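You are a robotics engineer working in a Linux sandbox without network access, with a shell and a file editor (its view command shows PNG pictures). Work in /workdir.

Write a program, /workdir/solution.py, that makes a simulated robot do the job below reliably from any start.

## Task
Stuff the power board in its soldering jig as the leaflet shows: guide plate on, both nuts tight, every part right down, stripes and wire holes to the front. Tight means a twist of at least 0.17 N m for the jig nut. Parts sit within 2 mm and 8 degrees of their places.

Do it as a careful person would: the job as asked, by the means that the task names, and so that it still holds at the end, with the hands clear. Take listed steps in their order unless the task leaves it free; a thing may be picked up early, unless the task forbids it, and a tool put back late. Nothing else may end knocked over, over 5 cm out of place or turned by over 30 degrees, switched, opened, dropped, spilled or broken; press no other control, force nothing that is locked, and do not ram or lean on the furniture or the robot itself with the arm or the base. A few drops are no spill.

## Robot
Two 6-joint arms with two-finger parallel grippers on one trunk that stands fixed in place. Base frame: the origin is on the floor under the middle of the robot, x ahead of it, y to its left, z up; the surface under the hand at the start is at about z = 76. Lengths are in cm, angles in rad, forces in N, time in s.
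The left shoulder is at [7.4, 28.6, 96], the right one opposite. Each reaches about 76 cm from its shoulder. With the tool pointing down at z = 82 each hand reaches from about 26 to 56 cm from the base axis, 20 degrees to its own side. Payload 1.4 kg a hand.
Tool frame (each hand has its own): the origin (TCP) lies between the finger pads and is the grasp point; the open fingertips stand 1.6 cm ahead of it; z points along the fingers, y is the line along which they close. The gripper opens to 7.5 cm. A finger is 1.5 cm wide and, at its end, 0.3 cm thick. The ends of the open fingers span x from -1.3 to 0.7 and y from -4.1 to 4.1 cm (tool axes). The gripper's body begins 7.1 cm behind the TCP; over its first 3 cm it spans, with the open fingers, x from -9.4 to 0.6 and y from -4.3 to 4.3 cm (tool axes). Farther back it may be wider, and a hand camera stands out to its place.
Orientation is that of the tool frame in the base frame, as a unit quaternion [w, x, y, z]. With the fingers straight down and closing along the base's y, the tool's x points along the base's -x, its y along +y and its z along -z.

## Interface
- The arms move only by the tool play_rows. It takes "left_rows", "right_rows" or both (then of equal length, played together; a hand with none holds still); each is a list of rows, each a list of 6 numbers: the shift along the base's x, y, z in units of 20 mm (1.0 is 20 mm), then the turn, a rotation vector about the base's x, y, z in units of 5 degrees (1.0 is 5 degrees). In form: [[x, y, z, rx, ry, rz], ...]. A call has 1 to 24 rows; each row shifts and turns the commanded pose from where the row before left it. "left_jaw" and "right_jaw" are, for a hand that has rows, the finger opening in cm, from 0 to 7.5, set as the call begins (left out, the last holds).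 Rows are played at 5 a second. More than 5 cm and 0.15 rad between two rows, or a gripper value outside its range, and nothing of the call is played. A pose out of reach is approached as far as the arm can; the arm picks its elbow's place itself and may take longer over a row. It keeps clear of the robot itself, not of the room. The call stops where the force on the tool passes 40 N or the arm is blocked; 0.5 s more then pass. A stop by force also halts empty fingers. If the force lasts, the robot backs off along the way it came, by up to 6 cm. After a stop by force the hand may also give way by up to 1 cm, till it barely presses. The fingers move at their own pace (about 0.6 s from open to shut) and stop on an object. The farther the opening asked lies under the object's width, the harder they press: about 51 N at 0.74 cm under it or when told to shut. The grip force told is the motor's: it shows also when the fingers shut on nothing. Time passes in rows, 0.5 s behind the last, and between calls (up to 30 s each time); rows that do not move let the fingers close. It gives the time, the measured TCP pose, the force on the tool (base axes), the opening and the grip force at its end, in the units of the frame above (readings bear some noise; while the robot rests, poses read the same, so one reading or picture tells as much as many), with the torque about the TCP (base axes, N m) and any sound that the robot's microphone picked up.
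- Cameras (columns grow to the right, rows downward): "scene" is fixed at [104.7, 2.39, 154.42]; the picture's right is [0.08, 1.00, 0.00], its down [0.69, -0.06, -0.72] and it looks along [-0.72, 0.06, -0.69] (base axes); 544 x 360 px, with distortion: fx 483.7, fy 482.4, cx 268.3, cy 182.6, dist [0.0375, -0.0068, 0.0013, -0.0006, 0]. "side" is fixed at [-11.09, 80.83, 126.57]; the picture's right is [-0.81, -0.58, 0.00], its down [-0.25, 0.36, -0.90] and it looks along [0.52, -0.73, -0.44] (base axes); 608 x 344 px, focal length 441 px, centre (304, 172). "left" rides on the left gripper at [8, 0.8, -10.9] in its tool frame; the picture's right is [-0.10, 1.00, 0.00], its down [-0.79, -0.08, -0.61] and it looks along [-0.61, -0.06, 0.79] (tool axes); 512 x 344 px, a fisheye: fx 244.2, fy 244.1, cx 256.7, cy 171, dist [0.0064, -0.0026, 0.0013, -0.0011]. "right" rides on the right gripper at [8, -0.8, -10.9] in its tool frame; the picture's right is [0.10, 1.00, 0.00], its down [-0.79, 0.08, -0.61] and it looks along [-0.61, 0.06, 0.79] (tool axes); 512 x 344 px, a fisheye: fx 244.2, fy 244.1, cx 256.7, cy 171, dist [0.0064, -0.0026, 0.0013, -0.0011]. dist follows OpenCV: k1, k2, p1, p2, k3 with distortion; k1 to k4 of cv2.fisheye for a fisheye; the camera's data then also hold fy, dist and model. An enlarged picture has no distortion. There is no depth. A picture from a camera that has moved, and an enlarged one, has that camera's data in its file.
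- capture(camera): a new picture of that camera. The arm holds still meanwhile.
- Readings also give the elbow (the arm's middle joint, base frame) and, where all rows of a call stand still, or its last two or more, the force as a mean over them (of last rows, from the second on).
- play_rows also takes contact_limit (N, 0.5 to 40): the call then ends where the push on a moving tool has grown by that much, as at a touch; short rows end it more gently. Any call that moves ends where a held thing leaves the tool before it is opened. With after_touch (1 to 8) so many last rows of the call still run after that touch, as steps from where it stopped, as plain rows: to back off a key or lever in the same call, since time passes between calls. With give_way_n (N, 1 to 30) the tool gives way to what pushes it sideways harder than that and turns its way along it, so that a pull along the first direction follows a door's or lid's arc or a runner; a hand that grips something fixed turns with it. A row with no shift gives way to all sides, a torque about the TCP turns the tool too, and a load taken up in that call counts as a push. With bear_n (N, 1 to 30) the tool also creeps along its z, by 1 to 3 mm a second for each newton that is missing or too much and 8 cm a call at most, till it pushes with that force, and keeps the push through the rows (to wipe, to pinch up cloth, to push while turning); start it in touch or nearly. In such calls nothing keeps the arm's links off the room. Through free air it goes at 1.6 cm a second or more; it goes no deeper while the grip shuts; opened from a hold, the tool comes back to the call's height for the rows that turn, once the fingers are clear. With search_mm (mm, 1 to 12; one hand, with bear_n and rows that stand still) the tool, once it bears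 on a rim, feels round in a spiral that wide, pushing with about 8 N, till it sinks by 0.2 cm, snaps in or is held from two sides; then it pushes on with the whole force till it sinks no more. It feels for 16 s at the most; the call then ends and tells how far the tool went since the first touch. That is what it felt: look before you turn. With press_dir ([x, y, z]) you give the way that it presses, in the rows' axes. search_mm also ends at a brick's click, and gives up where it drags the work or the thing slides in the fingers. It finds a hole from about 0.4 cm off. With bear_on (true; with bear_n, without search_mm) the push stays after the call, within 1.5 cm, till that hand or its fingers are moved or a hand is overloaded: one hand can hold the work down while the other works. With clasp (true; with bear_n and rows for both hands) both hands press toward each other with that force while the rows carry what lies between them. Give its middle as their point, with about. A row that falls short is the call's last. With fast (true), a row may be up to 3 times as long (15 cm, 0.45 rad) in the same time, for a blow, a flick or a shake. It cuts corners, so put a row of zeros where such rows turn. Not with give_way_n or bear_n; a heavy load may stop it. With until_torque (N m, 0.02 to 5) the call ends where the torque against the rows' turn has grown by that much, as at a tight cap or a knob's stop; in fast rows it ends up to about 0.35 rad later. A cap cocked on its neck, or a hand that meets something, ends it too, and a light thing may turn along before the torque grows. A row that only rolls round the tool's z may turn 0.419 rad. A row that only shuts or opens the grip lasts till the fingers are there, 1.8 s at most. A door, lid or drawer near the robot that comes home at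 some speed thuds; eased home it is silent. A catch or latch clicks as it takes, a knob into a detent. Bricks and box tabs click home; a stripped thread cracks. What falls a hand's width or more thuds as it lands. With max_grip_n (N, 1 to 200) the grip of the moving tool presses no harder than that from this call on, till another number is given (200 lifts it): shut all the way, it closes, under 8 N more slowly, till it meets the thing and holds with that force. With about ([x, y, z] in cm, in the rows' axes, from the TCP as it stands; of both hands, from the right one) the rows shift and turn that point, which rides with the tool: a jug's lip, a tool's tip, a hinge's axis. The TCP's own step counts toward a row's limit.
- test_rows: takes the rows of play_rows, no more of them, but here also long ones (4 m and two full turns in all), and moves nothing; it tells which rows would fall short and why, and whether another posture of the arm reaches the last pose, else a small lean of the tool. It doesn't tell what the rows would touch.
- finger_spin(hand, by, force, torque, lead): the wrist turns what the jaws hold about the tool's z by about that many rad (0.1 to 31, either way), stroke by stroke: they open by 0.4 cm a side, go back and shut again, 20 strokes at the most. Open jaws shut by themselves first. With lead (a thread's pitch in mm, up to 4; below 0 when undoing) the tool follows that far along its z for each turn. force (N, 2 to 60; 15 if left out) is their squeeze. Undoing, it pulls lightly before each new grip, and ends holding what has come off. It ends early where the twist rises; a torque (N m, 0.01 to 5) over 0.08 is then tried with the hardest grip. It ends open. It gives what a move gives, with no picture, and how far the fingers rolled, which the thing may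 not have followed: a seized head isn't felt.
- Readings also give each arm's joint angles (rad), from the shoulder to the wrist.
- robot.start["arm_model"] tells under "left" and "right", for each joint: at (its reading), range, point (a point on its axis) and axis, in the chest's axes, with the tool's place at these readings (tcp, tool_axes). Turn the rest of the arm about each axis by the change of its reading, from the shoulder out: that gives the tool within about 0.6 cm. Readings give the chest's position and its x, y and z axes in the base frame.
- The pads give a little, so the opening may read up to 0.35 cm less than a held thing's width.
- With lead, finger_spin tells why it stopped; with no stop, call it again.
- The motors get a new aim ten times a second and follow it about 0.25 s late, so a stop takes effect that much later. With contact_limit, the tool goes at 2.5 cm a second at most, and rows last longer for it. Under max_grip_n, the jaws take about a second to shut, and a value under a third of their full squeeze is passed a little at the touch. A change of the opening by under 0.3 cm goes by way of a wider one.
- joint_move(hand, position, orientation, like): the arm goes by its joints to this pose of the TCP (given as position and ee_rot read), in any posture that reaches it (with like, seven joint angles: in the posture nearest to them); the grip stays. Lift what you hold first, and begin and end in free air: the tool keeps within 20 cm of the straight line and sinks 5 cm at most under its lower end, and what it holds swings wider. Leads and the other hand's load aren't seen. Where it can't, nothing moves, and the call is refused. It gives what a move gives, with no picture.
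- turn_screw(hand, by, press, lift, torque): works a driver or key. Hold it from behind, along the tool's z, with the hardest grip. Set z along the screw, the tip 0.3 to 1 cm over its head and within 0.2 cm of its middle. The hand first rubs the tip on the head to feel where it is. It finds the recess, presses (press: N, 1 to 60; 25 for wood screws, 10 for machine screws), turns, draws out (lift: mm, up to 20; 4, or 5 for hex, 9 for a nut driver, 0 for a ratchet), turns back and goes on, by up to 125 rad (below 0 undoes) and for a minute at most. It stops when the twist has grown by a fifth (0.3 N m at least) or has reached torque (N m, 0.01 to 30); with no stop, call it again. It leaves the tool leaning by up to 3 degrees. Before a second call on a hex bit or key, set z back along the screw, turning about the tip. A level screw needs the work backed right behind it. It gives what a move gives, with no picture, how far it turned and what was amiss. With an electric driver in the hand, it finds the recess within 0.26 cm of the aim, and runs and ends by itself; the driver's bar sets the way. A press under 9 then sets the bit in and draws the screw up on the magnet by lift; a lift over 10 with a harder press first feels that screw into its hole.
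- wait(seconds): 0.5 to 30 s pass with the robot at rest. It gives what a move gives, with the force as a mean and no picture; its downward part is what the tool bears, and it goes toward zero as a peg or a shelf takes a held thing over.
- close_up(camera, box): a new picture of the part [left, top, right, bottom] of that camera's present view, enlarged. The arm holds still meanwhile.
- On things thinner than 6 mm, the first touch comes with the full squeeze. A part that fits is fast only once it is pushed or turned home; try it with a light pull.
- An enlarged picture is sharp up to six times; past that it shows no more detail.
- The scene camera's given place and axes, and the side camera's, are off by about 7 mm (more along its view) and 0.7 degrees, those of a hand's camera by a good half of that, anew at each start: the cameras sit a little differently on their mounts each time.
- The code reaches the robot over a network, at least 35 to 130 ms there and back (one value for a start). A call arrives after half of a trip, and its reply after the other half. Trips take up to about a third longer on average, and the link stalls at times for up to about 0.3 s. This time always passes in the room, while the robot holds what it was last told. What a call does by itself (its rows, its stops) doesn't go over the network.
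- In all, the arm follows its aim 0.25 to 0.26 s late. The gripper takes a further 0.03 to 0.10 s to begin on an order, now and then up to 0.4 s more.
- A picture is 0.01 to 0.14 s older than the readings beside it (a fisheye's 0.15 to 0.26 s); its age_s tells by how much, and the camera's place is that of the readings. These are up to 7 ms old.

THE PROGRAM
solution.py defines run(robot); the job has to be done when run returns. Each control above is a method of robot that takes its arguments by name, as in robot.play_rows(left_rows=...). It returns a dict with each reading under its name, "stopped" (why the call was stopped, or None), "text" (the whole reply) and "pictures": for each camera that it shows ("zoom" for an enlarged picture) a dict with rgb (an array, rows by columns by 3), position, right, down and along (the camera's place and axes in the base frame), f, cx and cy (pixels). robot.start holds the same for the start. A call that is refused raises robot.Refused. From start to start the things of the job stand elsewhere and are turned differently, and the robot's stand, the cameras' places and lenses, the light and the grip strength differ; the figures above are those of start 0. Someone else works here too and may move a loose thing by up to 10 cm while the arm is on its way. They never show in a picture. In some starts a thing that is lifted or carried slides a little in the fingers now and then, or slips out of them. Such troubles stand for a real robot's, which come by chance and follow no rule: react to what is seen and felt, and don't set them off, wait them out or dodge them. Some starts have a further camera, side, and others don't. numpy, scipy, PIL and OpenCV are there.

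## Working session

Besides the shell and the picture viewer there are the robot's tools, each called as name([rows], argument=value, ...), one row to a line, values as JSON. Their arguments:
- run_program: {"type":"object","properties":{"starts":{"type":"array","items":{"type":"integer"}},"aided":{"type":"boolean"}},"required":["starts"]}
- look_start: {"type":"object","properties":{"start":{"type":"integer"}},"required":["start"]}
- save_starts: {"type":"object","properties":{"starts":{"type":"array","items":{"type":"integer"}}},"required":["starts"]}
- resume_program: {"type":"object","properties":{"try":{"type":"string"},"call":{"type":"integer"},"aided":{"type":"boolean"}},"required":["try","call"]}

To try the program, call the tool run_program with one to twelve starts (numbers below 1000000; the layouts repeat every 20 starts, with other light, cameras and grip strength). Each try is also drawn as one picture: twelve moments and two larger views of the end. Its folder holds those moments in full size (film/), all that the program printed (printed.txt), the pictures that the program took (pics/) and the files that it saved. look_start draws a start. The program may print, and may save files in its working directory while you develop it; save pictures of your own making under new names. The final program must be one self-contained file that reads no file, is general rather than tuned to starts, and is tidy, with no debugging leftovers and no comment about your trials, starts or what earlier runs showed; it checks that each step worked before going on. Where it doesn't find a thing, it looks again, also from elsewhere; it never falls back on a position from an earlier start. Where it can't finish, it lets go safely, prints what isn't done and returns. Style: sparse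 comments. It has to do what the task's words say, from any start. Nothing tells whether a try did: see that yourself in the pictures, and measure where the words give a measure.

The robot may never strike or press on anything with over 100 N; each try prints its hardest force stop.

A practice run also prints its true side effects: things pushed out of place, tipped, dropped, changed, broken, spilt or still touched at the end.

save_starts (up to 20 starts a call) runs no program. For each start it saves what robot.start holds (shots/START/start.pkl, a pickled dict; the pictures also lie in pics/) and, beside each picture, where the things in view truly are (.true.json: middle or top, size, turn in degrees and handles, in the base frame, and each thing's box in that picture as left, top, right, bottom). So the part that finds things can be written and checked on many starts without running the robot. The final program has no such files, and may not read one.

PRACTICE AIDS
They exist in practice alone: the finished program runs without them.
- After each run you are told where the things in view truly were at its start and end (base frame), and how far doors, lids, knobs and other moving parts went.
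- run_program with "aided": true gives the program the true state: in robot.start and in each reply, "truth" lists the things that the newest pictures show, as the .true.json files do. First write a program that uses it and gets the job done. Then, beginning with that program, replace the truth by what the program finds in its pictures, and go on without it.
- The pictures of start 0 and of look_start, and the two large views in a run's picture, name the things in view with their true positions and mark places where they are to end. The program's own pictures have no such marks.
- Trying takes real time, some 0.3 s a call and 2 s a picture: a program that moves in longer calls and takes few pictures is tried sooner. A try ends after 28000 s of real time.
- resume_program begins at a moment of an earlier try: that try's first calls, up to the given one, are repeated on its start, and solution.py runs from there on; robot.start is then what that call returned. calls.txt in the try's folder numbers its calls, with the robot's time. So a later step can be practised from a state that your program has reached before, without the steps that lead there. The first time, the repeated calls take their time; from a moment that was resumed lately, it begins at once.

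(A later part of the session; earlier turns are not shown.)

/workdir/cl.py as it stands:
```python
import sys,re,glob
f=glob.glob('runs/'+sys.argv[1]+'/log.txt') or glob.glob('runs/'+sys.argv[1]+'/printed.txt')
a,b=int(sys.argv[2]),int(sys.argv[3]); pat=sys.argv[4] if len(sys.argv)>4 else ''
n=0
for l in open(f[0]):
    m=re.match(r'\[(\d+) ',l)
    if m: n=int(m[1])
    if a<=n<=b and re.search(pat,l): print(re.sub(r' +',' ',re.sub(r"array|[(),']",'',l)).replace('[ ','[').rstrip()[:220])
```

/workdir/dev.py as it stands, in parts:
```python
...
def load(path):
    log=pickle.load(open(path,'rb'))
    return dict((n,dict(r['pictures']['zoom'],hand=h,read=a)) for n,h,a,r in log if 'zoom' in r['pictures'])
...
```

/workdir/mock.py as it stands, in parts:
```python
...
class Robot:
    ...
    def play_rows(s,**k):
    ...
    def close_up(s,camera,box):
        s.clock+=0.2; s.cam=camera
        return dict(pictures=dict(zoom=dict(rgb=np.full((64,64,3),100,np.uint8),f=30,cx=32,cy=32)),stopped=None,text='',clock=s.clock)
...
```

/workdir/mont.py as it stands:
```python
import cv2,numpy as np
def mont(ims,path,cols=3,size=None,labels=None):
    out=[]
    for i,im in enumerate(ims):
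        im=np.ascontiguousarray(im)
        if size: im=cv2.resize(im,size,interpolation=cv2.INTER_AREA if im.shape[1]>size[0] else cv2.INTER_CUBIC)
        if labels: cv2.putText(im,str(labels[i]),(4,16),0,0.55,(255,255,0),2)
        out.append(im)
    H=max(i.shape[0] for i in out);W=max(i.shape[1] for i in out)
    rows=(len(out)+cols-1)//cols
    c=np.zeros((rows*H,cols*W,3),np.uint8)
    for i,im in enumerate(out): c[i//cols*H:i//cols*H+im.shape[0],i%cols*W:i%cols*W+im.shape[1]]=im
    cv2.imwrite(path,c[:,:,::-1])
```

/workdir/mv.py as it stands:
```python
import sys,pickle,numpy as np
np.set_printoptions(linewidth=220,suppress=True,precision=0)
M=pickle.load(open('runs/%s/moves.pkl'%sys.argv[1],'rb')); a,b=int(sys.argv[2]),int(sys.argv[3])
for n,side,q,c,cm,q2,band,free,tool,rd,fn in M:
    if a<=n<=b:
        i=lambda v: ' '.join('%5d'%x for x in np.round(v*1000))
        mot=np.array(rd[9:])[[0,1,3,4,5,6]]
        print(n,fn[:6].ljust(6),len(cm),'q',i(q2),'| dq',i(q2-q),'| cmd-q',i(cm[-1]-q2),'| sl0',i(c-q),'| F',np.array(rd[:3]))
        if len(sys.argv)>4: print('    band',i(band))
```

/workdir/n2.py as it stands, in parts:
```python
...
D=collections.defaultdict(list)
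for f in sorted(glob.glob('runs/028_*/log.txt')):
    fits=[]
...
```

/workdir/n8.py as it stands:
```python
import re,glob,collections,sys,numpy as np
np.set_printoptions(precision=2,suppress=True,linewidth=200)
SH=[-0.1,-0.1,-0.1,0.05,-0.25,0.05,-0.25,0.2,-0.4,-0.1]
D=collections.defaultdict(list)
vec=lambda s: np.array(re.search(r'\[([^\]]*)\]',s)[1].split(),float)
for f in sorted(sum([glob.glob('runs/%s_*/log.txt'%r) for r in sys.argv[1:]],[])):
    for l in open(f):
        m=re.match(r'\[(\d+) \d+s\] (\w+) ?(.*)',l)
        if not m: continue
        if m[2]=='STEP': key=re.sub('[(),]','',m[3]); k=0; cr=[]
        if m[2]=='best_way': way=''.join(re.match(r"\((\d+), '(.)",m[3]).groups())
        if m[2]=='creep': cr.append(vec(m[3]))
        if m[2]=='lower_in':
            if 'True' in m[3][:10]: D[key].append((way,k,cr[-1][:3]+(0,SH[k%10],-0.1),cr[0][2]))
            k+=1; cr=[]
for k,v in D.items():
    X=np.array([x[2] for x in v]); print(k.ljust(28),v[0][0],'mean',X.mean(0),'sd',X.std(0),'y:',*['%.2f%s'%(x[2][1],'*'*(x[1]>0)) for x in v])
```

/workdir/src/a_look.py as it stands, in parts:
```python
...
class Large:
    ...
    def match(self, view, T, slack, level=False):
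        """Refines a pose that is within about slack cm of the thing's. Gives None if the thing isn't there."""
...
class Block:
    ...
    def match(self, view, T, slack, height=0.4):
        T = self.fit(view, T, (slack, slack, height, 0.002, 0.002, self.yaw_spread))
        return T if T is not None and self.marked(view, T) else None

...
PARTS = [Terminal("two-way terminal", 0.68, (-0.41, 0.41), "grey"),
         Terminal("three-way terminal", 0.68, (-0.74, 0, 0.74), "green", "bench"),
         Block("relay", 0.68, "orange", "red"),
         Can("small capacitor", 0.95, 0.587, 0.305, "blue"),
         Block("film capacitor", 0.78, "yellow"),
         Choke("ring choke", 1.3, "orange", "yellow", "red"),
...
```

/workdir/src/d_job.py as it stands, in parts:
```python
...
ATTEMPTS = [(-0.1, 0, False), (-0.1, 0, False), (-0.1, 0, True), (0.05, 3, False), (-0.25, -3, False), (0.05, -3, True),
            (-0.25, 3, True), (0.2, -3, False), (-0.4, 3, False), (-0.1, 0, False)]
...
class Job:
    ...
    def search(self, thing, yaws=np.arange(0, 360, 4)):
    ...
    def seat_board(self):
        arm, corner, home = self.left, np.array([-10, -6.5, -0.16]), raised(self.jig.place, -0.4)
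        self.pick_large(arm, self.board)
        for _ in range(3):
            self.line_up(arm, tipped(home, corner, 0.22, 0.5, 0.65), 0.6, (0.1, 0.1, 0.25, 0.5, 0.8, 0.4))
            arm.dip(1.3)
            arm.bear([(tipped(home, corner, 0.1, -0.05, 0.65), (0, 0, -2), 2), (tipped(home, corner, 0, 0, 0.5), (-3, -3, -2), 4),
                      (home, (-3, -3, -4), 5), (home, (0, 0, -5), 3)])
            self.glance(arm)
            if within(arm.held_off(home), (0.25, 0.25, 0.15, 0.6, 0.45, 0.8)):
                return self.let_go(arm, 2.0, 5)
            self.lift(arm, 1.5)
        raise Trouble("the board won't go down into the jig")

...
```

```bash
cd /workdir; sed -i "s/\[1\].split(),float)/[1].replace(',',' ').split(),float)/" n8.py; python n8.py 028
```

```text
two-way terminal -7.2 -5.1   12l mean [-0.12 -0.24 -0.03] sd [0.04 0.06 0.08] y: -0.21 -0.24 -0.33 -0.15 -0.11 -0.30 -0.28 -0.26 -0.24 -0.22 -0.29 -0.22
three-way terminal -2.4 -5.1 30l mean [-0.14 -0.32  0.02] sd [0.08 0.17 0.09] y: 0.12* -0.45 -0.49 -0.34 -0.37* -0.36 -0.36 -0.47 -0.32* -0.11 -0.44* -0.20
three-way terminal 2.4 -5.1  18r mean [ 0.13 -0.25 -0.01] sd [0.05 0.06 0.08] y: -0.22 -0.31 -0.21 -0.19 -0.20 -0.37 -0.29 -0.27 -0.29 -0.15 -0.30 -0.20
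three-way terminal 7.2 -5.1  12r mean [ 0.17 -0.23 -0.03] sd [0.03 0.05 0.06] y: -0.19 -0.25 -0.21 -0.17 -0.16 -0.22 -0.24 -0.26 -0.26 -0.30 -0.31 -0.18
relay -8.0 -2.2              18l mean [-0.14 -0.14 -0.02] sd [0.04 0.05 0.14] y: -0.08 -0.20* -0.14 -0.12 -0.13 -0.17 -0.04 -0.12 -0.20 -0.12 -0.18 -0.22
relay -4.4 -2.2              36l mean [-0.14 -0.3  -0.  ] sd [0.07 0.07 0.05] y: -0.17 -0.33 -0.31* -0.25 -0.34* -0.20* -0.38 -0.29 -0.34 -0.27 -0.44 -0.24*
relay 4.4 -2.2               21r mean [ 0.12 -0.19  0.03] sd [0.05 0.1  0.07] y: -0.28 -0.21 -0.24 -0.12 -0.04 0.00 -0.24 -0.20 -0.27 -0.10 -0.34 -0.18
relay 8.0 -2.2               12r mean [ 0.19 -0.23  0.02] sd [0.04 0.06 0.06] y: -0.20 -0.29 -0.28 -0.25 -0.07 -0.26 -0.18 -0.26 -0.32 -0.18 -0.22 -0.23
small capacitor 4.4 1.0      27r mean [ 0.1   0.02 -0.06] sd [0.06 0.11 0.09] y: 0.10* 0.02 0.11 -0.04* 0.14 0.06 -0.02 -0.05 0.12 0.12* -0.25 -0.04
small capacitor 7.8 1.0      21r mean [ 0.12 -0.16  0.03] sd [0.04 0.11 0.1 ] y: 0.07 -0.14 -0.09 -0.18 -0.37 -0.11 -0.09 -0.24 -0.18 -0.07 -0.26 -0.24
film capacitor -8.0 0.6      30l mean [-0.13 -0.23 -0.  ] sd [0.04 0.09 0.09] y: -0.18 -0.31 -0.20 -0.32 -0.31 -0.25 -0.23 -0.13 -0.16* -0.39 -0.08 -0.15
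film capacitor -4.2 0.6      45l mean [-0.12 -0.29  0.04] sd [0.08 0.1  0.09] y: -0.43 -0.33 -0.32* -0.35 -0.25* -0.14* -0.13* -0.26* -0.28 -0.45* -0.28*
ring choke -2.0 4.8          51r mean [ 0.07 -0.13 -0.04] sd [0.04 0.08 0.07] y: -0.06 -0.17 -0.24 -0.01 -0.06 -0.22 -0.09 -0.07 -0.19 -0.20 -0.19 -0.03
transformer -7.2 4.0         42l mean [-0.11 -0.21  0.02] sd [0.05 0.09 0.1 ] y: -0.20 -0.14 -0.23 -0.24 -0.39* -0.31 -0.20 -0.16 -0.19 -0.16 -0.26 0.00
large capacitor 3.0 4.5      39r mean [0.08 0.04 0.  ] sd [0.04 0.05 0.06] y: 0.12 0.09 0.12 0.11 -0.01 -0.02 -0.03 0.03 0.05 0.07 0.00 -0.01
large capacitor 7.4 4.5      30r mean [ 0.08 -0.05  0.02] sd [0.06 0.08 0.06] y: -0.07 -0.13 -0.06 -0.17 0.05 0.00 0.01 -0.04 -0.02 0.10 -0.09 -0.17
```

```bash
cd /workdir; cat > n9.py <<'E'
import re,glob,collections,sys,numpy as np,pickle
exec(open('dev.py').read())
np.set_printoptions(precision=2,suppress=True,linewidth=200)
SH=[-0.1,-0.1,-0.1,0.05,-0.25,0.05,-0.25,0.2,-0.4,-0.1]; OC=[a[2] for a in ATTEMPTS]
N={(r[0],r[1]):r for R in pickle.load(open('n4.pkl','rb')).values() for r in R}
K={k.name:k for k in PARTS}
D=collections.defaultdict(list)
vec=lambda s: np.array(re.search(r'\[([^\]]*)\]',s)[1].replace(',',' ').split(),float)
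for f in sorted(glob.glob('runs/028_*/log.txt')):
    for l in open(f):
        m=re.match(r'\[(\d+) \d+s\] (\w+) ?(.*)',l)
        if not m: continue
        if m[2]=='STEP': key=re.sub('[(),]','',m[3]); k=0; cr=[]; name=m[3].split(' (')[0]
        if m[2]=='best_way': way=''.join(re.match(r"\((\d+), '(.)",m[3]).groups())
        if m[2]=='load' and name in K: call=int(m[1]); old=np.zeros(6) if 'NOT' in m[3] else vec(m[3]); 
        if m[2]=='held_off' and not cr and name in K: tip=vec(m[3])
        if m[2]=='creep': cr.append(vec(m[3]))
        if m[2]=='lower_in':
            if 'True' in m[3][:10]:
                new=N[f[14:16],call][5]; h=K[name].height
                dy=(new[1]-old[1])+np.radians(new[3]-old[3])*h
                D[key].append((way,k,cr[-1][1]+SH[k%10]+dy,dy,tip[3]))
            k+=1; cr=[]
for k,v in D.items():
    X=np.array([x[2:4] for x in v]); print(k.ljust(28),v[0][0],'mean',X.mean(0),'sd',X.std(0),'y:',*['%.2f%s%s'%(x[2],'F' if x[4]>0 else 'B','*'*(x[1]>0)) for x in v])
E
python n9.py
```

```text
two-way terminal -7.2 -5.1   12l mean [-0.23  0.01] sd [0.05 0.02] y: -0.21B -0.25B -0.30B -0.17F -0.11F -0.26B -0.26B -0.26F -0.23B -0.20F -0.30F -0.20F
three-way terminal -2.4 -5.1 30l mean [-0.36 -0.04] sd [0.08 0.15] y: -0.31F* -0.44B -0.41B -0.32F -0.27B* -0.32B -0.50B -0.44B -0.21B* -0.33B -0.42F* -0.29F
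three-way terminal 2.4 -5.1  18r mean [-0.26 -0.01] sd [0.07 0.01] y: -0.23F -0.32F -0.22F -0.19F -0.21F -0.38F -0.31F -0.28F -0.32F -0.15F -0.30B -0.20F
three-way terminal 7.2 -5.1  12r mean [-0.25 -0.02] sd [0.05 0.02] y: -0.21F -0.25F -0.23F -0.23F -0.16F -0.23F -0.25F -0.28F -0.29F -0.30F -0.33F -0.20F
relay -8.0 -2.2              18l mean [-0.14 -0.  ] sd [0.06 0.02] y: -0.08F -0.20B* -0.11B -0.17B -0.13B -0.19F -0.03F -0.09B -0.22B -0.13B -0.17B -0.22B
relay -4.4 -2.2              36l mean [-0.26  0.04] sd [0.08 0.02] y: -0.12B -0.31F -0.26B* -0.23F -0.29B* -0.13B* -0.33B -0.27F -0.31B -0.26F -0.40F -0.19B*
relay 4.4 -2.2               21r mean [-0.22 -0.04] sd [0.11 0.05] y: -0.25F -0.29F -0.28B -0.18F -0.07F 0.01F -0.34F -0.24F -0.41F -0.11F -0.31F -0.17F
relay 8.0 -2.2               12r mean [-0.22  0.  ] sd [0.07 0.03] y: -0.15F -0.29F -0.26B -0.19B -0.05F -0.29F -0.22F -0.24F -0.33F -0.23F -0.22F -0.23F
small capacitor 4.4 1.0      27r mean [ 0.01 -0.01] sd [0.1 0.1] y: 0.06F* 0.05F 0.07F 0.00F* -0.01F 0.07F -0.02F 0.12F 0.19F -0.14F* -0.20F -0.02F
small capacitor 7.8 1.0      21r mean [-0.04  0.12] sd [0.14 0.16] y: 0.08F -0.15F 0.01F 0.30F -0.14F -0.11F -0.08F -0.09F -0.16F -0.01F 0.13F -0.19F
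film capacitor -8.0 0.6      30l mean [-0.24 -0.01] sd [0.08 0.03] y: -0.20F -0.29F -0.22F -0.32B -0.30F -0.22F -0.20B -0.18B -0.17B* -0.41F -0.12B -0.19F
film capacitor -4.2 0.6      45l mean [-0.3 -0. ] sd [0.14 0.1 ] y: -0.54F -0.37F -0.19B* -0.17B -0.18B* -0.09B* -0.19B* -0.44B* -0.29B -0.50F* -0.29B*
ring choke -2.0 4.8          51r mean [-0.14 -0.01] sd [0.08 0.05] y: -0.22F -0.16F -0.23F -0.01F -0.05F -0.25F -0.10F -0.07F -0.20F -0.18F -0.18B -0.02F
transformer -7.2 4.0         42l mean [-0.19  0.01] sd [0.1  0.01] y: -0.18F -0.12F -0.23F -0.24F -0.36F* -0.33F -0.20B -0.15F -0.16F -0.15F -0.22B 0.03F
large capacitor 3.0 4.5      39r mean [ 0.01 -0.04] sd [0.06 0.02] y: 0.10F 0.07F 0.08F 0.05F -0.05F -0.07F -0.05F 0.01F -0.01F 0.06F -0.03F -0.07F
large capacitor 7.4 4.5      30r mean [-0.1  -0.05] sd [0.11 0.04] y: -0.17F -0.14F -0.14F -0.28F 0.04F -0.02F -0.01F -0.06F -0.03F 0.09F -0.17F -0.26F
```

```bash
cd /workdir; sed -i "s/if m\[2\]=='held_off' and not cr and name in K: tip=vec(m\[3\])/if m[2]=='held_off' and name in K and abs(vec(m[3])[3])>4: tip=vec(m[3])/" n9.py; python n9.py
```

```text
two-way terminal -7.2 -5.1   12l mean [-0.23  0.01] sd [0.05 0.02] y: -0.21F -0.25F -0.30F -0.17F -0.11F -0.26F -0.26F -0.26F -0.23F -0.20F -0.30F -0.20F
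three-way terminal -2.4 -5.1 30l mean [-0.36 -0.04] sd [0.08 0.15] y: -0.31F* -0.44F -0.41F -0.32F -0.27B* -0.32F -0.50F -0.44F -0.21B* -0.33F -0.42F* -0.29F
three-way terminal 2.4 -5.1  18r mean [-0.26 -0.01] sd [0.07 0.01] y: -0.23F -0.32F -0.22F -0.19F -0.21F -0.38F -0.31F -0.28F -0.32F -0.15F -0.30F -0.20F
three-way terminal 7.2 -5.1  12r mean [-0.25 -0.02] sd [0.05 0.02] y: -0.21F -0.25F -0.23F -0.23F -0.16F -0.23F -0.25F -0.28F -0.29F -0.30F -0.33F -0.20F
relay -8.0 -2.2              18l mean [-0.14 -0.  ] sd [0.06 0.02] y: -0.08F -0.20F* -0.11F -0.17F -0.13F -0.19F -0.03F -0.09F -0.22F -0.13F -0.17F -0.22F
relay -4.4 -2.2              36l mean [-0.26  0.04] sd [0.08 0.02] y: -0.12F -0.31F -0.26B* -0.23F -0.29B* -0.13B* -0.33F -0.27F -0.31F -0.26F -0.40F -0.19B*
relay 4.4 -2.2               21r mean [-0.22 -0.04] sd [0.11 0.05] y: -0.25F -0.29F -0.28F -0.18F -0.07F 0.01F -0.34F -0.24F -0.41F -0.11F -0.31F -0.17F
relay 8.0 -2.2               12r mean [-0.22  0.  ] sd [0.07 0.03] y: -0.15F -0.29F -0.26F -0.19F -0.05F -0.29F -0.22F -0.24F -0.33F -0.23F -0.22F -0.23F
small capacitor 4.4 1.0      27r mean [ 0.01 -0.01] sd [0.1 0.1] y: 0.06F* 0.05F 0.07F 0.00F* -0.01F 0.07F -0.02F 0.12F 0.19F -0.14F* -0.20F -0.02F
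small capacitor 7.8 1.0      21r mean [-0.04  0.12] sd [0.14 0.16] y: 0.08F -0.15F 0.01F 0.30F -0.14F -0.11F -0.08F -0.09F -0.16F -0.01F 0.13F -0.19F
film capacitor -8.0 0.6      30l mean [-0.24 -0.01] sd [0.08 0.03] y: -0.20F -0.29F -0.22F -0.32F -0.30F -0.22F -0.20F -0.18F -0.17F* -0.41F -0.12F -0.19F
film capacitor -4.2 0.6      45l mean [-0.3 -0. ] sd [0.14 0.1 ] y: -0.54F -0.37F -0.19B* -0.17B -0.18B* -0.09B* -0.19B* -0.44F* -0.29B -0.50F* -0.29B*
ring choke -2.0 4.8          51r mean [-0.14 -0.01] sd [0.08 0.05] y: -0.22F -0.16F -0.23F -0.01F -0.05F -0.25F -0.10F -0.07F -0.20F -0.18F -0.18F -0.02F
transformer -7.2 4.0         42l mean [-0.19  0.01] sd [0.1  0.01] y: -0.18F -0.12F -0.23F -0.24F -0.36F* -0.33F -0.20F -0.15F -0.16F -0.15F -0.22F 0.03F
large capacitor 3.0 4.5      39r mean [ 0.01 -0.04] sd [0.06 0.02] y: 0.10F 0.07F 0.08F 0.05F -0.05F -0.07F -0.05F 0.01F -0.01F 0.06F -0.03F -0.07F
large capacitor 7.4 4.5      30r mean [-0.1  -0.05] sd [0.11 0.04] y: -0.17F -0.14F -0.14F -0.28F 0.04F -0.02F -0.01F -0.06F -0.03F 0.09F -0.17F -0.26F
```

```bash
cd /workdir; python cl.py 028_start33 84 112 | cut -c1-200; python cl.py 028_start33 262 272 | cut -c1-200; grep -l "slipped" runs/*/log.txt runs/*/printed.txt 2>/dev/null
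```

```text
[84 146s] go right [26. -44. 95.] miss [0.04 -0.02 -0.29 -0.09 -0.8 0.46]
[85 150s] go left [38. 13. 90.] miss [0.52 0.4 -0.08 0.76 -1.19 0.64]
[86 150s] observe left [0.15 -0.09 0.01 -0.18 -0.31 0.19] 333
[86 150s] anchor True
[86 150s] take_stock [nut [-3.94 -10.7 -1.25] nut [4.07 -10.62 -1.51]]
[87 155s] go left [26. 44. 95.] miss [0.26 0.19 -0.23 1.07 -0.73 -0.36]
[88 160s] go right [35.68 5.9 82.12] miss [0.38 -0.01 0.07 -0.01 -1.12 -0.58]
[89 160s] observe right [0.14 -0.07 -0.06 -0.07 -0.09 -0.15] 231
[89 160s] anchor True
[89 160s] sight_small nut [[4.04 -10.59 -1.49 0. 0. 0. ]]
[90 162s] go right [35.71 5.94 80.75] miss [-0.25 -0.26 -0.24 -0.63 0.25 0.05]
[91 162s] observe right [-0.05 -0.07 -0.09 -0.13 0.11 0.08] 205
[91 162s] anchor True
[91 162s] sight_small nut [[4.03 -10.58 -1.49 0. 0. 0. ]]
[92 164s] go right [35.72 5.95 79.15] miss [-0.03 0.05 -0.12 -0.27 0.09 0.33]
[92 164s] settle True 0 [-0.03 0.05 -0.12 -0.27 0.09 0.33]
[93 165s] grip 0 2.38 52.4
[94 167s] CALL play_rows {} [stopped in row 6 right hand: the held thing left the tool; the commanded pose is now the measured one]
[94 167s] TROUBLE the nut slipped in the fingers
[94 167s] turning_room right 18 95 -30
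[95 173s] go right [26. -44. 95.] miss [-0.14 0.19 -0.33 0.2 -0.09 0.65]
[96 176s] go left [38. 13. 90.] miss [0.55 0.37 -0.07 -0.04 -0.58 -0.02]
[97 176s] observe left [0.1 -0.13 0.02 -0.26 -0.21 0.15] 336
[97 176s] anchor True
[97 176s] take_stock [nut [3.02 -10.36 -1.52] nut [-3.94 -10.64 -1.43]]
[98 181s] go left [26. 44. 95.] miss [0.17 0.17 -0.2 0.54 -0.32 -0.15]
[99 186s] go right [35.9 6.96 82.11] miss [-0.35 0.45 0.26 1. 0.29 -0.43]
[100 186s] observe right [0.07 0.03 -0. 0.06 -0.06 -0.01] 215
[100 186s] anchor True
[100 186s] sight_small nut [[3. -10.33 -1.51 0. 0. 0. ]]
[101 187s] go right [35.93 6.99 80.73] miss [-0.42 -0.13 -0.38 -0.54 0.47 0.1 ]
[102 187s] observe right [-0.01 -0.18 -0.17 -0.3 0.19 -0.06] 182
[102 187s] anchor True
[102 187s] sight_small nut [[2.99 -10.34 -1.48 0. 0. 0. ]]
[103 189s] go right [35.92 6.99 79.15] miss [-0.05 0.36 0.17 0.35 -0.23 0.43]
[106 192s] settle True 3 [-0.03 -0.1 -0.1 -0.09 0.16 0.08]
[107 194s] grip 0 2.38 51.7
[108 196s] go right [35.95 7.09 85.88] miss [-0.06 -0.09 0.1 0.03 -0. 0.04]
[109 196s] load nut True [-0. -0.02 -0.17 0.16 -0.22 -0. ] 0.82 63
[110 200s] go right [48.89 -1.46 85.88] miss [0.11 -0.02 0.04 0.05 -1.31 0.28]
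[111 200s] load nut True [0. 0.11 -0.09 -0.19 -0.14 0. ] 0.86 62
[111 200s] observe right [-0.06 0.3 0.01 0.41 0.21 -0.06] 245
[111 200s] anchor True
[112 202s] go right [49.01 -1.47 84.2 ] miss [-0.1 -0.27 -0.8 -0.44 0.12 -0.43]
[262 452s] go right [26. -44. 95.] miss [-0.22 0.13 -0.92 -0.86 0.04 -1.19]
[263 455s] go left [35.53 13.92 82.17] miss [-0.05 0.06 -0.2 -0.54 0.85 -0.18]
[264 455s] observe left [-0.29 0.19 -0.15 0.11 0.47 0. ] 224
[264 455s] anchor True
[264 455s] sight_small nut [[-3.95 -10.63 -1.51 0. 0. 0. ]]
[265 457s] go left [35.54 13.92 80.7 ] miss [-0.17 0.04 -0.03 -0.49 0.84 0.15]
[266 457s] observe left [0.06 -0.04 0.07 -0.05 -0.13 -0.09] 199
[266 457s] anchor True
[266 457s] sight_small nut [[-3.94 -10.67 -1.48 0. 0. 0. ]]
[267 458s] go left [35.51 13.91 79.13] miss [-0.05 -0.07 -0.08 -0.62 0.59 0.18]
[267 458s] settle True 0 [-0.06 -0.08 -0.08 -0.62 0.59 0.18]
[268 460s] grip 0 2.38 52.2
[269 462s] CALL play_rows {} [stopped in row 6 left hand: the held thing left the tool; the commanded pose is now the measured one]
[269 462s] TROUBLE the nut slipped in the fingers
[269 462s] turning_room left 10 95 -125
[270 466s] go left [38. 13. 90.] miss [-0.22 0.04 -0.06 -0.01 0.29 0.17]
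[271 466s] observe left [-0.02 -0. 0.04 -0. -0.06 -0.07] 349
[271 466s] anchor True
[271 466s] take_stock [nut [-3.59 -9.8 -1.48]]
[272 469s] go left [36.38 13.6 82.12] miss [0.17 -0.23 0.1 0.02 -0.47 -0.24]
runs/024_start15/log.txt
runs/025_start5/log.txt
runs/028_start33/log.txt
runs/020_start1/printed.txt
runs/020_start7/printed.txt
runs/024_start15/printed.txt
runs/025_start5/printed.txt
runs/028_start33/printed.txt
```

```bash
cd /workdir; grep -h -B2 "slipped" runs/024_start15/log.txt runs/025_start5/log.txt | cut -c1-200; grep -H "slipped" runs/020_start[17]/printed.txt | cut -c1-200; grep -l "left the tool" runs/*/log.txt runs/*/printed.txt; ls runs | tr '\n' ' '
```

```text
[293 548s] go ('right', array([48.03, -2.35, 84.25]), 'miss', array([ 0.12,  0.35, -0.04, -0.01, -0.65,  0.29]))
[296 551s] CALL play_rows {} ['stopped in row 2 (right hand): the held thing left the tool; the commanded pose is now the measured one']
[296 551s] TROUBLE the nut slipped out of the fingers
--
[303 462s] settle (True, 0, array([-0.07, -0.05,  0.18,  0.05, -0.  , -0.05]))
[304 463s] grip ((0,), 4.18, 54.8)
[305 465s] TROUBLE the transformer slipped out of the fingers
runs/020_start1/printed.txt:Trying again: the nut slipped out of the fingers
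runs/020_start7/printed.txt:Trying again: the guide plate slipped out of the fingers
runs/024_start12/log.txt
runs/024_start15/log.txt
runs/024_start3/log.txt
runs/024_start4/log.txt
runs/025_start12/log.txt
runs/025_start15/log.txt
runs/025_start5/log.txt
runs/028_start26/log.txt
runs/028_start28/log.txt
runs/028_start33/log.txt
002_start11 003_start0 004_start0 005_start0 006_start0 007_start0 008_start0 009_start1 009_start2 009_start3 009_start4 009_start5 009_start6 009_start7 009_start8 010_start0 011_start0 011_start1 011_start2 011_start3 012_start3 013_start3 014_start3 015_start3 016_start0 016_start1 016_start2 016_start3 016_start4 016_start5 016_start6 016_start7 017_start1 017_start2 017_start3 017_start4 017_start6 018_start2 019_start1 020_start0 020_start1 020_start2 020_start3 020_start5 020_start7 021_start0 022_start0 023_start0 024_start1 024_start12 024_start15 024_start3 024_start4 024_start5 024_start6 024_start7 025_start0 025_start1 025_start10 025_start12 025_start13 025_start15 025_start3 025_start4 025_start5 025_start6 025_start7 025_start9 026_start20 026_start21 027_start20 027_start21 028_start22 028_start23 028_start24 028_start25 028_start26 028_start27 028_start28 028_start29 028_start30 028_start31 028_start32 028_start33 
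```

```bash
cd /workdir; for r in 028_start26 028_start28 025_start12 025_start15 024_start12 024_start3 024_start4; do echo == $r; grep -B4 -A3 "left the tool" runs/$r/log.txt | cut -c1-190 | sed 's/array//g' | head -24; done
```

```text
== 028_start26
[295 495s] bear (22, 'F', ([ 4.3, -2.1, -1.5]), 'Tz', 0.09, None)
[295 495s] twist (85, np.float64(84.30475456642279), 0.09, 39.4)
[296 500s] bear (22, 'F', ([-9.1,  3.2, -0.3]), 'Tz', 0.06, None)
[296 500s] twist (85, np.float64(83.8821588471476), 0.06, 33.7)
[297 502s] CALL play_rows {'until_torque': 0.25} ['stopped in row 4 (left hand): the held thing left the tool; the commanded pose is now the measured one']
[297 502s] bear (15, 'F', ([-2.6,  1. , -0.6]), 'Tz', 0.0, 'stopped in row 4 (left hand): the held thing left the tool; the commanded pose is now the measured one')
[297 502s] twist (np.float64(51.81308658642962), np.float64(0.40077927116873013), 0.0, 0.0)
[297 502s] firm_stroke False
[298 503s] grip ((5.6,), 5.55, 0.1)
== 028_start28
[300 498s] anchor True
[303 501s] settle (False, 3, ([-0.21,  0.05, -0.17,  0.29,  0.32, -0.37]))
[303 501s] regrip 1.5937302181748976
[304 503s] grip ((2.1,), 2.35, 15.0)
[305 507s] CALL play_rows {'fast': True} ['stopped in row 16 (left hand): the held thing left the tool; the commanded pose is now the measured one']
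[305 507s] bear (15, 'F', ([ 2.1, -1.3, -0.4]), 'Tz', -0.1, 'stopped in row 16 (left hand): the held thing left the tool; the commanded pose is now the measured one')
[305 507s] twist (220, np.float64(202.74094583172962), -0.1, 0.1)
[306 508s] grip ((5.6,), 5.56, 0.0)
[307 511s] bear (12, 'F', ([ 0.3, -1.6,  3.1]), 'Tz', -0.06, None)
== 025_start12
[389 689s] observe right [-0.01 -0.03 -0.02 -0.07  0.03  0.  ] 210
[389 689s] nut [0.01 0.03 1.38]
[392 693s] settle (False, 3, ([ 0.24,  0.28, -0.21,  0.92, -1.57, -1.88]))
[393 694s] grip ((1.7,), 2.38, 51.4)
[395 702s] CALL play_rows {'until_torque': 0.3} ['stopped in row 12 (right hand): the held thing left the tool; the commanded pose is now the measured one']
[395 702s] firm stroke 1.3753730208912458 -0.1 0.2 1.73 110.61629394891294 stopped in row 12 (right hand): the held thing left the tool; the commanded pose is now the measured one
[396 704s] grip ((4.4,), 4.42, 0.1)
[398 706s] observe right [-0.01  0.02  0.06 -0.   -0.06  0.08] 209
[398 706s] nut [0.02 0.03 1.37]
[401 710s] settle (False, 3, ([ 0.13, -0.05, -0.25, -0.23,  0.11, -1.63]))
[402 712s] grip ((1.7,), 2.32, 51.4)
[404 720s] CALL play_rows {'until_torque': 0.3} ['stopped in row 11 (right hand): the held thing left the tool; the commanded pose is now the measured one']
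[404 720s] firm stroke 1.3653496706364336 -0.1 0.1 2.02 108.3715803670111 stopped in row 11 (right hand): the held thing left the tool; the commanded pose is now the measured one
[405 721s] grip ((4.4,), 4.43, 0.1)
[407 724s] observe right [-0.06  0.02 -0.03 -0.05  0.06  0.12] 216
[407 724s] nut [0.02 0.02 1.37]
[410 728s] settle (False, 3, ([-0.29, -0.13, -0.2 ,  0.28, -0.5 , -2.4 ]))
[411 729s] grip ((1.7,), 2.31, 51.3)
[413 735s] CALL play_rows {'until_torque': 0.3} ['stopped in row 4 (right hand): the held thing left the tool; the commanded pose is now the measured one']
[413 735s] firm stroke 1.369406634816471 -0.09 0.0 1.73 77.58935955904408 stopped in row 4 (right hand): the held thing left the tool; the commanded pose is now the measured one
[414 736s] grip ((4.4,), 4.44, 0.0)
[416 739s] observe right [-0.03  0.03  0.02  0.    0.02  0.06] 213
[416 739s] nut [0.02 0.03 1.37]
[419 743s] settle (False, 3, ([-0.85, -0.44, -0.41, -0.37,  0.  , -2.23]))
== 025_start15
[194 372s] observe left [ 0.08 -0.03  0.08 -0.03 -0.21  0.08] 238
[194 372s] nut [ 0.01 -0.    1.35]
[195 374s] settle (True, 1, ([ 0.03, -0.07,  0.05, -0.33, -0.18, -0.17]))
[196 376s] grip ((1.7,), 2.36, 57.0)
[198 383s] CALL play_rows {'until_torque': 0.3} ['stopped in row 4 (left hand): the held thing left the tool; the commanded pose is now the measured one']
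[198 383s] firm stroke 1.3540828438370909 -0.1 5.6 1.94 82.05887616229947 stopped in row 4 (left hand): the held thing left the tool; the commanded pose is now the measured one
[199 384s] grip ((4.4,), 4.39, 0.1)
[201 386s] observe left [-0.16  0.05 -0.08  0.08  0.32  0.05] 237
[201 386s] nut [0.01 0.   1.34]
--
[218 434s] observe left [-0.02 -0.03  0.04 -0.09  0.    0.13] 245
[218 434s] nut [ 0.01 -0.    1.35]
[220 436s] settle (True, 2, ([ 0.06,  0.05, -0.14,  0.73, -0.3 , -0.24]))
[221 438s] grip ((1.7,), 2.3, 56.9)
[223 447s] CALL play_rows {'until_torque': 0.3} ['stopped in row 13 (left hand): the held thing left the tool; the commanded pose is now the measured one']
[223 447s] firm stroke 1.3539637071143602 -0.02 0.0 1.76 118.20181782377337 stopped in row 13 (left hand): the held thing left the tool; the commanded pose is now the measured one
[224 448s] grip ((4.4,), 4.35, 0.1)
[226 450s] observe left [-0.19  0.   -0.16  0.03  0.42  0.14] 231
[226 450s] nut [0.02 0.   1.36]
[228 453s] settle (True, 2, ([-0.11,  0.01,  0.08, -0.  ,  0.34, -1.75]))
[229 455s] grip ((1.7,), 2.3, 57.1)
[230 461s] CALL play_rows {'until_torque': 0.3} ['stopped in row 20 (left hand): the held thing left the tool; the commanded pose is now the measured one']
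[230 461s] firm stroke 1.359183109328029 -0.09 0.1 1.71 71.2279962236995 stopped in row 20 (left hand): the held thing left the tool; the commanded pose is now the measured one
[231 462s] grip ((4.4,), 4.42, 0.1)
== 024_start12
[168 306s] observe left [ 0.03 -0.05  0.03 -0.04 -0.09 -0.  ] 214
[168 306s] nut [ 0.03 -0.04  1.38]
[168 306s] settle (True, 0, ([ 0.2 ,  0.12, -0.06,  0.3 , -0.21, -0.06]))
[169 308s] grip ((2.2,), 2.39, 15.1)
[170 313s] CALL play_rows {'fast': True} ['stopped in row 17 (left hand): the held thing left the tool; the commanded pose is now the measured one']
[170 313s] stroke 10 1.3840288030212378 0.0 3.4 2.17
[171 314s] grip ((4.4,), 4.38, 0.0)
[173 318s] observe left [ 0.05  0.02  0.04  0.03 -0.11  0.02] 214
--
[215 407s] observe left [-0.01 -0.02  0.03 -0.01 -0.01 -0.  ] 206
[215 407s] nut [ 0.03 -0.03  1.38]
[217 410s] settle (True, 2, ([-0.02, -0.06, -0.09, -0.29,  0.27, -0.3 ]))
[218 411s] grip ((2.2,), 2.4, 14.9)
[219 414s] CALL play_rows {'fast': True} ['stopped in row 11 (left hand): the held thing left the tool; the commanded pose is now the measured one']
[219 414s] stroke 19 1.3840109098853048 -0.03 0.1 2.14
[220 415s] grip ((4.4,), 4.41, 0.0)
[222 420s] observe left [-0.05 -0.01 -0.06  0.02  0.14  0.04] 206
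--
[253 477s] nut [ 0.03 -0.04  1.39]
[254 478s] settle (True, 1, ([ 0.04,  0.04,  0.01,  0.16,  0.18, -0.16]))
[255 480s] grip ((3.2,), 3.24, 0.1)
[256 481s] grip ((2.3,), 2.41, 6.8)
[257 484s] CALL play_rows {} ['stopped in row 9 (left hand): the held thing left the tool; the commanded pose is now the measured one']
[258 485s] grip ((3.2,), 3.17, 0.0)
== 024_start3
[398 686s] observe right [-0.    0.06  0.06  0.06 -0.07  0.12] 232
[398 686s] nut [ 0.03 -0.02  1.57]
[401 690s] settle (False, 3, ([-0.19, -0.1 , -0.73, -0.24,  0.41, -0.16]))
[402 691s] grip ((2.2,), 2.4, 14.6)
[403 694s] CALL play_rows {'fast': True} ['stopped in row 9 (right hand): the held thing left the tool; the commanded pose is now the measured one']
[403 694s] stroke 7 1.5677036455309405 -0.06 0.1 2.11
[404 695s] grip ((4.4,), 4.45, 0.0)
[406 699s] observe right [-0.06  0.   -0.01 -0.12  0.09  0.06] 259
== 024_start4
[159 296s] observe left [ 0.02  0.01  0.06  0.02 -0.07 -0.02] 247
[159 296s] nut [0.   0.04 1.37]
[159 296s] settle (True, 0, ([ 0.03,  0.15, -0.12,  0.33,  0.03, -0.05]))
[160 297s] grip ((2.2,), 2.37, 9.5)
[161 302s] CALL play_rows {'fast': True} ['stopped in row 17 (left hand): the held thing left the tool; the commanded pose is now the measured one']
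[161 302s] stroke 10 1.3686395183883775 -0.05 0.7 2.08
[162 303s] grip ((4.4,), 4.43, 0.1)
[164 307s] observe left [ 0.02  0.02 -0.01  0.02 -0.04  0.05] 244
[164 307s] nut [0.01 0.04 1.38]
[167 310s] settle (False, 3, ([-0.46,  0.02, -0.24, -0.19,  0.69, -1.43]))
[168 312s] grip ((2.2,), 2.31, 16.2)
[169 315s] CALL play_rows {'fast': True} ['stopped in row 14 (left hand): the held thing left the tool; the commanded pose is now the measured one']
[169 315s] stroke 11 1.3781935136260444 -0.02 0.3 2.24
[170 316s] grip ((4.4,), 4.4, 0.0)
[172 320s] observe left [-0.15  0.04 -0.12  0.09  0.34  0.02] 251
```

```bash
cd /workdir; python cl.py 025_start5 295 340 | cut -c1-170 | head -50; cat runs/025_start5/printed.txt | head -20 | cut -c1-250; grep -B6 -A3 "slipped" runs/020_start7/printed.txt | cut -c1-200;  grep -B6 -A3 "slipped" runs/020_start1/printed.txt | cut -c1-200
```

```text
[295 447s] grip 2.27 2.27 0.4
[296 448s] go right [47.36 6.14 84.33] miss [0.03 0.01 0.18 0.03 -0.11 -0.01]
[297 448s] observe right [-0.06 0.03 -0.1 0.03 0.14 0. ] 376
[297 448s] small c right 24 09990000 [0.04 -0.04 0.09 -0.2 ]
[297 448s] take_stock 0
[298 453s] go right [26. -44. 95.] miss [0.34 0. 0.17 -0.51 -0.88 0.36]
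[299 458s] go left [52.19 -7.92 84.43] miss [0.2 0.09 0.38 -0.12 -0.53 0.9 ]
[300 458s] sight_small transformer [18.62 5.7 1.46 0. 0. 0.31]
[301 460s] go left [51.98 -7.93 83.2 ] miss [0.01 -0.24 0.1 -0.61 -0.21 0.04]
[302 460s] sight_small transformer [18.68 5.87 1.47 0. 0. 0.95]
[303 462s] go left [52.15 -8. 81.7 ] miss [-0.07 -0.05 0.18 0.05 -0. -0.05]
[303 462s] settle True 0 [-0.07 -0.05 0.18 0.05 -0. -0.05]
[304 463s] grip 0 4.18 54.8
[305 465s] TROUBLE the transformer slipped out of the fingers
[306 466s] CALL play_rows {} [stopped in row 2 left hand: the held thing left the tool; the commanded pose is now the measured one]
[306 466s] go left [26. 44. 95.] miss [-25.98 51.86 8.12 -1.45 41.39 -2.37]
[307 469s] go right [44. -10. 90.5] miss [5.64 9.62 -0.96 -0.95 -0.29 0.01]
[308 469s] observe right [0.05 0.09 0.15 0.31 -0.39 0.07] 233
[309 475s] go left [26. 44. 95.] miss [0.03 -0.16 -0.15 -0.23 -0.49 -1.04]
[310 476s] go right [44. -18. 92.] miss [0.16 -0.1 -0.12 -1.5 1.1 0.23]
[311 476s] observe right [-0.11 0.02 -0.09 0. 0.29 0.02] 288
[312 481s] go right [50. -20. 91.] miss [0.06 0.37 -0.18 -1.18 0.05 -0.12]
[313 481s] observe right [-0.08 0.01 -0.12 -0.08 0.24 0.13] 125
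[314 485s] go right [38. -13. 90.] miss [-0. -0. -1. -1.12 0.88 0.18]
[315 485s] observe right [-0.03 0.01 0.03 0.03 -0.07 0.06] 362
[316 489s] go right [40. -3. 91.] miss [0.17 0.25 0.34 0.65 -0.48 0.27]
[317 489s] observe right [0.05 0.11 0. 0.1 -0.2 0.02] 400
[318 494s] go right [44. -26. 90.5] miss [-0.16 0.54 0.21 0.5 -0.28 0.92]
[320 498s] go right [50. -28. 90.] miss [0.06 0.01 0.24 -1.04 -0.69 0.24]
[322 503s] go right [31. -18. 91.] miss [-0.26 -0.43 -0.77 -1.23 1.42 -0.48]
[323 503s] observe right [-0.01 0.02 0.02 0.08 -0.12 -0.01] 286
[324 507s] go right [37. -27. 91.] miss [0.14 0.25 0.63 0.37 -1.48 0.55]
[325 507s] observe right [-0.03 -0. -0. 0. 0.03 0.03] 151
[326 511s] go right [26. -44. 95.] miss [-0.22 -0.11 -0.76 1.07 1.22 0.7 ]
[327 515s] go left [40. 3. 91.] miss [0.01 -0.01 0.06 -0.44 -0.01 0.95]
[328 515s] observe left [-0.03 0.16 -0.11 0.26 0.15 0.06] 429
[329 520s] go left [26. 44. 95.] miss [-0.25 -0.1 0.06 0.42 0.04 -0.71]
[330 523s] go right [44. -35. 91.] miss [0.14 -0.31 0.55 -1. -0.91 -0.49]
[332 527s] go right [26. -44. 95.] miss [-0.12 -0.05 -0.68 -0.04 1.36 0.23]
[333 531s] go left [44. 10. 90.5] miss [0.08 -0.04 0.01 -0.27 0.14 0.74]
[334 531s] observe left [-0.03 0.11 -0.11 0.16 0.18 0.11] 432
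[335 534s] go left [38. 13. 90.] miss [-0.34 0.04 -0.07 0.04 0.44 0.05]
[336 534s] observe left [-0.02 0.02 0.01 0.11 -0.06 -0.1 ] 319
[337 538s] go left [44. 18. 92.] miss [-0.12 -0.08 -0.14 0.06 -0.02 -0.39]
[338 538s] observe left [-0.02 0.01 -0.05 0.04 0.06 -0. ] 456
[339 542s] go left [50. 20. 91.] miss [0.12 -0.06 -0.16 0.08 -0.31 0.41]
[340 542s] observe left [-0.15 0.05 -0.15 0.01 0.36 -0.1 ] 466
[189 286s] two-way left 12 00000000 [ 0.01  0.11 -0.09 -0.91]
[297 448s] small c right 24 09990000 [ 0.04 -0.04  0.09 -0.2 ]
[305 465s] TROUBLE the transformer slipped out of the fingers
[350 562s] TROUBLE can't find a transformer
[539 842s] large c right 33 009909099999 False
[539 842s] END wall 3643
[35 54s] board done
Trying again: the guide plate slipped out of the fingers
[73 115s] plate done [-0.08 -0.11  0.    0.    0.   -0.01]
[82 130s] left 10 100 -125
Trying again: the nut won't start on its stud
[36 56s] board done
[64 99s] plate done [-0.05 -0.04 -0.04  0.    0.    0.21]
[73 115s] left 10 100 -120
Trying again: the nut slipped out of the fingers
Trying again: the nut won't start on its stud
Trying again: the nut won't start on its stud
Trying again: the nut won't start on its stud
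```

```bash
cd /workdir; python - <<'E'
import cv2,numpy as np
ims=[cv2.imread(f'runs/025_start5/o{n:04d}.jpg') for n in (302,308,313)]
h=max(i.shape[0] for i in ims)
cv2.imwrite('v/c.png',np.hstack([cv2.copyMakeBorder(i,0,h-i.shape[0],0,0,0) for i in ims]))
E
python mv.py 025_start5 303 307 | cut -c1-220; ls runs/025_start5 | grep -v "^[do][0-9]"
```

```text
303 follow 4 q   775  1148   840   642  2053   677 | dq     0    33     0   -36     2    16 | cmd-q    11    24   -21   -13    17    17 | sl0    11   -28    18   -20    15    18 | F [-5.  7.  1.]
304 grip   3 q   777  1148   840   640  2055   677 | dq     2     0     0    -2     2     0 | cmd-q     9    26   -21   -14    15    17 | sl0    11    26   -21   -16    17    17 | F [-7.  9.  1.]
306 follow 16 q   777  1123   670   854  2055   682 | dq     0     0     0     4     0     0 | cmd-q -1283  -982  1157   409  -487 -1187 | sl0     0     0     0     0     0     0 | F [-1.  1. -0.]
307 follow 16 q   248   377  1652  1090  1500   266 | dq   844   396  -344   -76   -25   838 | cmd-q   185   404  -563   191    31   191 | sl0    -9    26   -20    18    15   -17 | F [-8. -2. -2.]
calls.txt
film
film.png
log.txt
moves.pkl
pics
printed.txt
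solution.py
```

View /workdir/v/c.png

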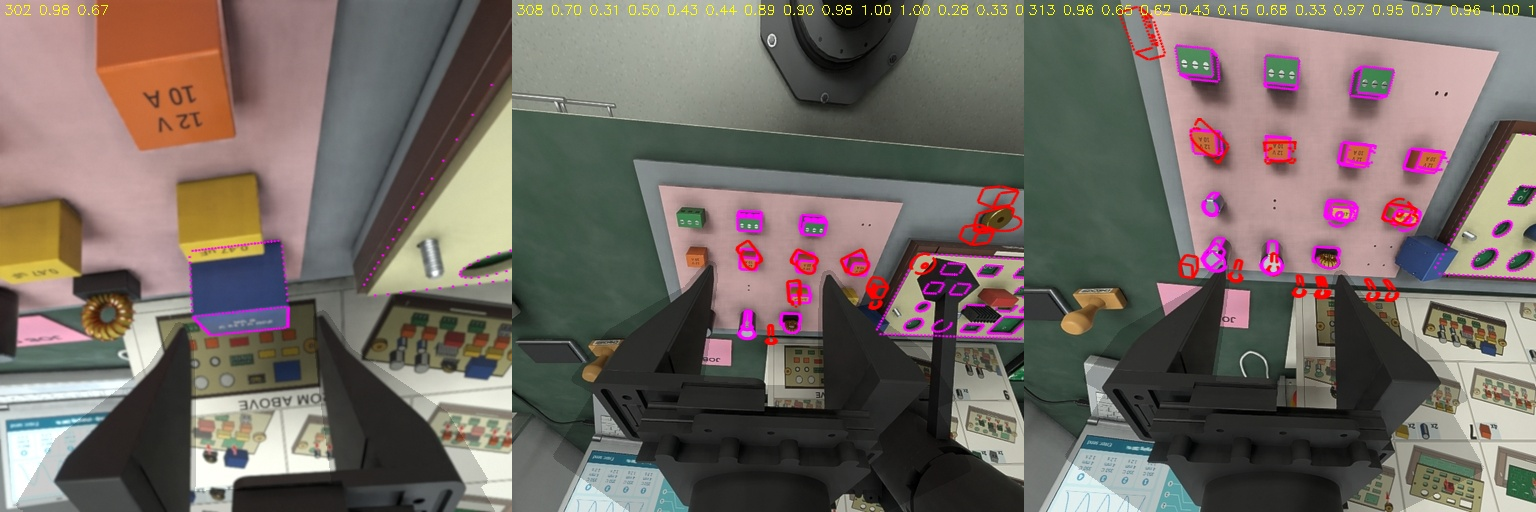

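```bash
cd /workdir; sed -n 302,308p runs/025_start5/calls.txt | cut -c1-300; grep -n -A8 "slipped out" runs/025_start5/solution.py | head -30; grep -n -B8 "slipped out" runs/025_start5/solution.py | head -20; ls runs/025_start5/film runs/025_start5/pics | head -30; ls runs/028_start33/pics | wc -l
```

```text
302 460.0 s close_up
303 461.6 s play_rows
304 463.0 s play_rows
305 465.0 s play_rows
306 465.9 s play_rows
307 468.8 s play_rows
308 468.9 s close_up
760:                raise Trouble("the %s slipped out of the fingers" % lost.name)
761-            if self.reply["stopped"]:
762-                self.forget_slack()
763-                return False
764-        self.command = np.array(commands[-1])
765-        self.variance[:, 0, 0] += (norm(self.q - before) * 0.01) ** 2 + 1e-6
766-        if free:
767-            self.learn_slack(self.q - before)
768-        return True
752-        if jaw is not None:
753-            options[self.side + "_jaw"] = float(np.clip(jaw, 0, 7.5))
754-        before = self.q
755-        for chunk in np.array_split(rows, (len(rows) - 1) // 24 + 1):
756-            self.take(self.robot.play_rows(**{self.side + "_rows": chunk.tolist()}, **options))
757-            if self.load and self.opening < self.span - 0.6:
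758-                self.forget_slack()
759-                lost, self.load = self.load, None
760:                raise Trouble("the %s slipped out of the fingers" % lost.name)
runs/025_start5/film:
00_0s.png
01_36s.png
02_74s.png
03_99s.png
04_147s.png
05_207s.png
06_289s.png
07_400s.png
08_551s.png
09_646s.png
10_757s.png
11_842s.png

runs/025_start5/pics:
000_left.json
000_left.png
000_right.json
000_right.png
000_scene.json
000_scene.png
000_side.json
000_side.png
004_zoom.json
004_zoom.png
008_zoom.json
008_zoom.png
010_zoom.json
010_zoom.png
012_zoom.json
394
```

```bash
cd /workdir; cat > solution.py <<'E'
import cv2, numpy as np
def run(robot):
    ims = []
    def shot(r, k):
        print(k, r['clock'], r['left_position'], r['left_grip_width'], r['left_finger_force'], r['stopped'], r['text'].split('\n')[0][:150])
        ims.append(robot.close_up(camera='left', box=[156, 30, 356, 230])['pictures']['zoom']['rgb'][::1, ::1])
    shot(robot.start, 0)
    for k in range(1, 7):
        shot(robot.play_rows(left_rows=[[0, 0, 0.65, 0, 0, 0]] * (1 if k > 1 else 2)), k)
    shot(robot.play_rows(left_rows=[[0, 0.5, 0, 0, 0, 0]] * 3), 7)
    cv2.imwrite('strip.png', np.vstack([np.hstack([cv2.resize(i, (380, 380)) for i in ims[j:j + 4]]) for j in (0, 4)])[:, :, ::-1])
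E
```

```text
(no output)
```

resume_program(try="025_start5", call=304)

```text
start 5: the program ran to its end; ended at 469 s after 15 calls; force stops 0; side effects: none; picture: runs/029_start5/film.png
truly, at the start (base frame, cm): bare power board middle [45.2, 30.5, 79.0], turned 0.0 degrees; guide plate middle [45.2, 45.5, 78.9], turned 0.0 degrees; transformer middle [52.4, -8.4, 78.8], turned -90.0 degrees; ring choke middle [52.4, -15.2, 78.9], turned -90.0 degrees; large capacitor middle [52.4, -21.6, 79.0], turned -90.0 degrees; large capacitor middle [52.4, -27.6, 79.0], turned -90.0 degrees; small capacitor middle [47.2, -21.6, 78.5], turned -90.0 degrees; small capacitor middle [47.2, -27.6, 78.5], turned -90.0 degrees; film capacitor middle [47.0, -8.4, 78.3], turned -90.0 degrees; film capacitor middle [47.0, -14.8, 78.3], turned -90.0 degrees; relay middle [42.2, -8.4, 78.3], turned -90.0 degrees; relay middle [42.2, -14.8, 78.3], turned -90.0 degrees; relay middle [42.2, -21.6, 78.3], turned -90.0 degrees; relay middle [42.2, -27.6, 78.3], turned -90.0 degrees; three-way terminal middle [37.6, -14.8, 78.3], turned -90.0 degrees; three-way terminal middle [37.6, -21.6, 78.3], turned -90.0 degrees
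truly, at the end (base frame, cm): bare power board middle [46.4, 10.0, 80.2], turned -90.0 degrees; guide plate middle [46.4, 10.0, 80.6], turned -90.0 degrees; transformer middle [48.7, -8.5, 79.1], turned -91.0 degrees; ring choke middle [52.4, -15.2, 78.9], turned -90.0 degrees; large capacitor middle [52.4, -21.6, 79.0], turned -90.0 degrees; large capacitor middle [52.4, -27.6, 79.0], turned -90.0 degrees; small capacitor middle [47.3, 5.9, 80.3], turned -91.0 degrees; small capacitor middle [47.2, -27.6, 78.5], turned -90.0 degrees; film capacitor middle [44.4, -8.2, 78.0], turned -91.0 degrees; film capacitor middle [47.0, -14.8, 78.3], turned -90.0 degrees; relay middle [42.2, -8.4, 78.3], turned -91.0 degrees; relay middle [42.2, -14.8, 78.3], turned -90.0 degrees; relay middle [42.2, -21.6, 78.3], turned -90.0 degrees; relay middle [42.2, -27.6, 78.3], turned -90.0 degrees; three-way terminal middle [37.6, -14.8, 78.3], turned -90.0 degrees; three-way terminal middle [37.6, -21.6, 78.3], turned -90.0 degrees
0 461.9 [52.01, -8.03, 80.4] 4.15 55.2 None clock: 461.9
1 462.9 [51.9, -7.85, 80.93] 4.15 55.2 None clock: 462.9
2 463.8 [51.79, -7.75, 81.68] 4.15 54.6 None clock: 463.8
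3 464.6 [51.76, -7.7, 82.45] 4.15 54.8 None clock: 464.6
4 465.5 [51.87, -7.84, 83.8] 4.15 55.2 None clock: 465.5
5 466.5 [51.91, -7.88, 84.97] 4.21 0.1 None clock: 466.5
6 467.7 [52.19, -8.07, 86.62] 0.01 37.8 stopped in row 1 (left hand): the held thing left the tool; the commanded pose is now the measured one clock: 467.7
7 468.9 [51.67, -4.85, 84.86] 0.01 37.8 None clock: 468.9
```

```bash
cd /workdir; ls runs/029_start5 | head; ls src; diff <(cat src/*.py) <(cat src_v8/*.py) | grep -c '^[<>]'
```

```text
calls.txt
film
film.png
pics
printed.txt
solution.py
strip.png
a_geom.py
a_look.py
b_view.py
c_arm.py
d_job.py
109
```

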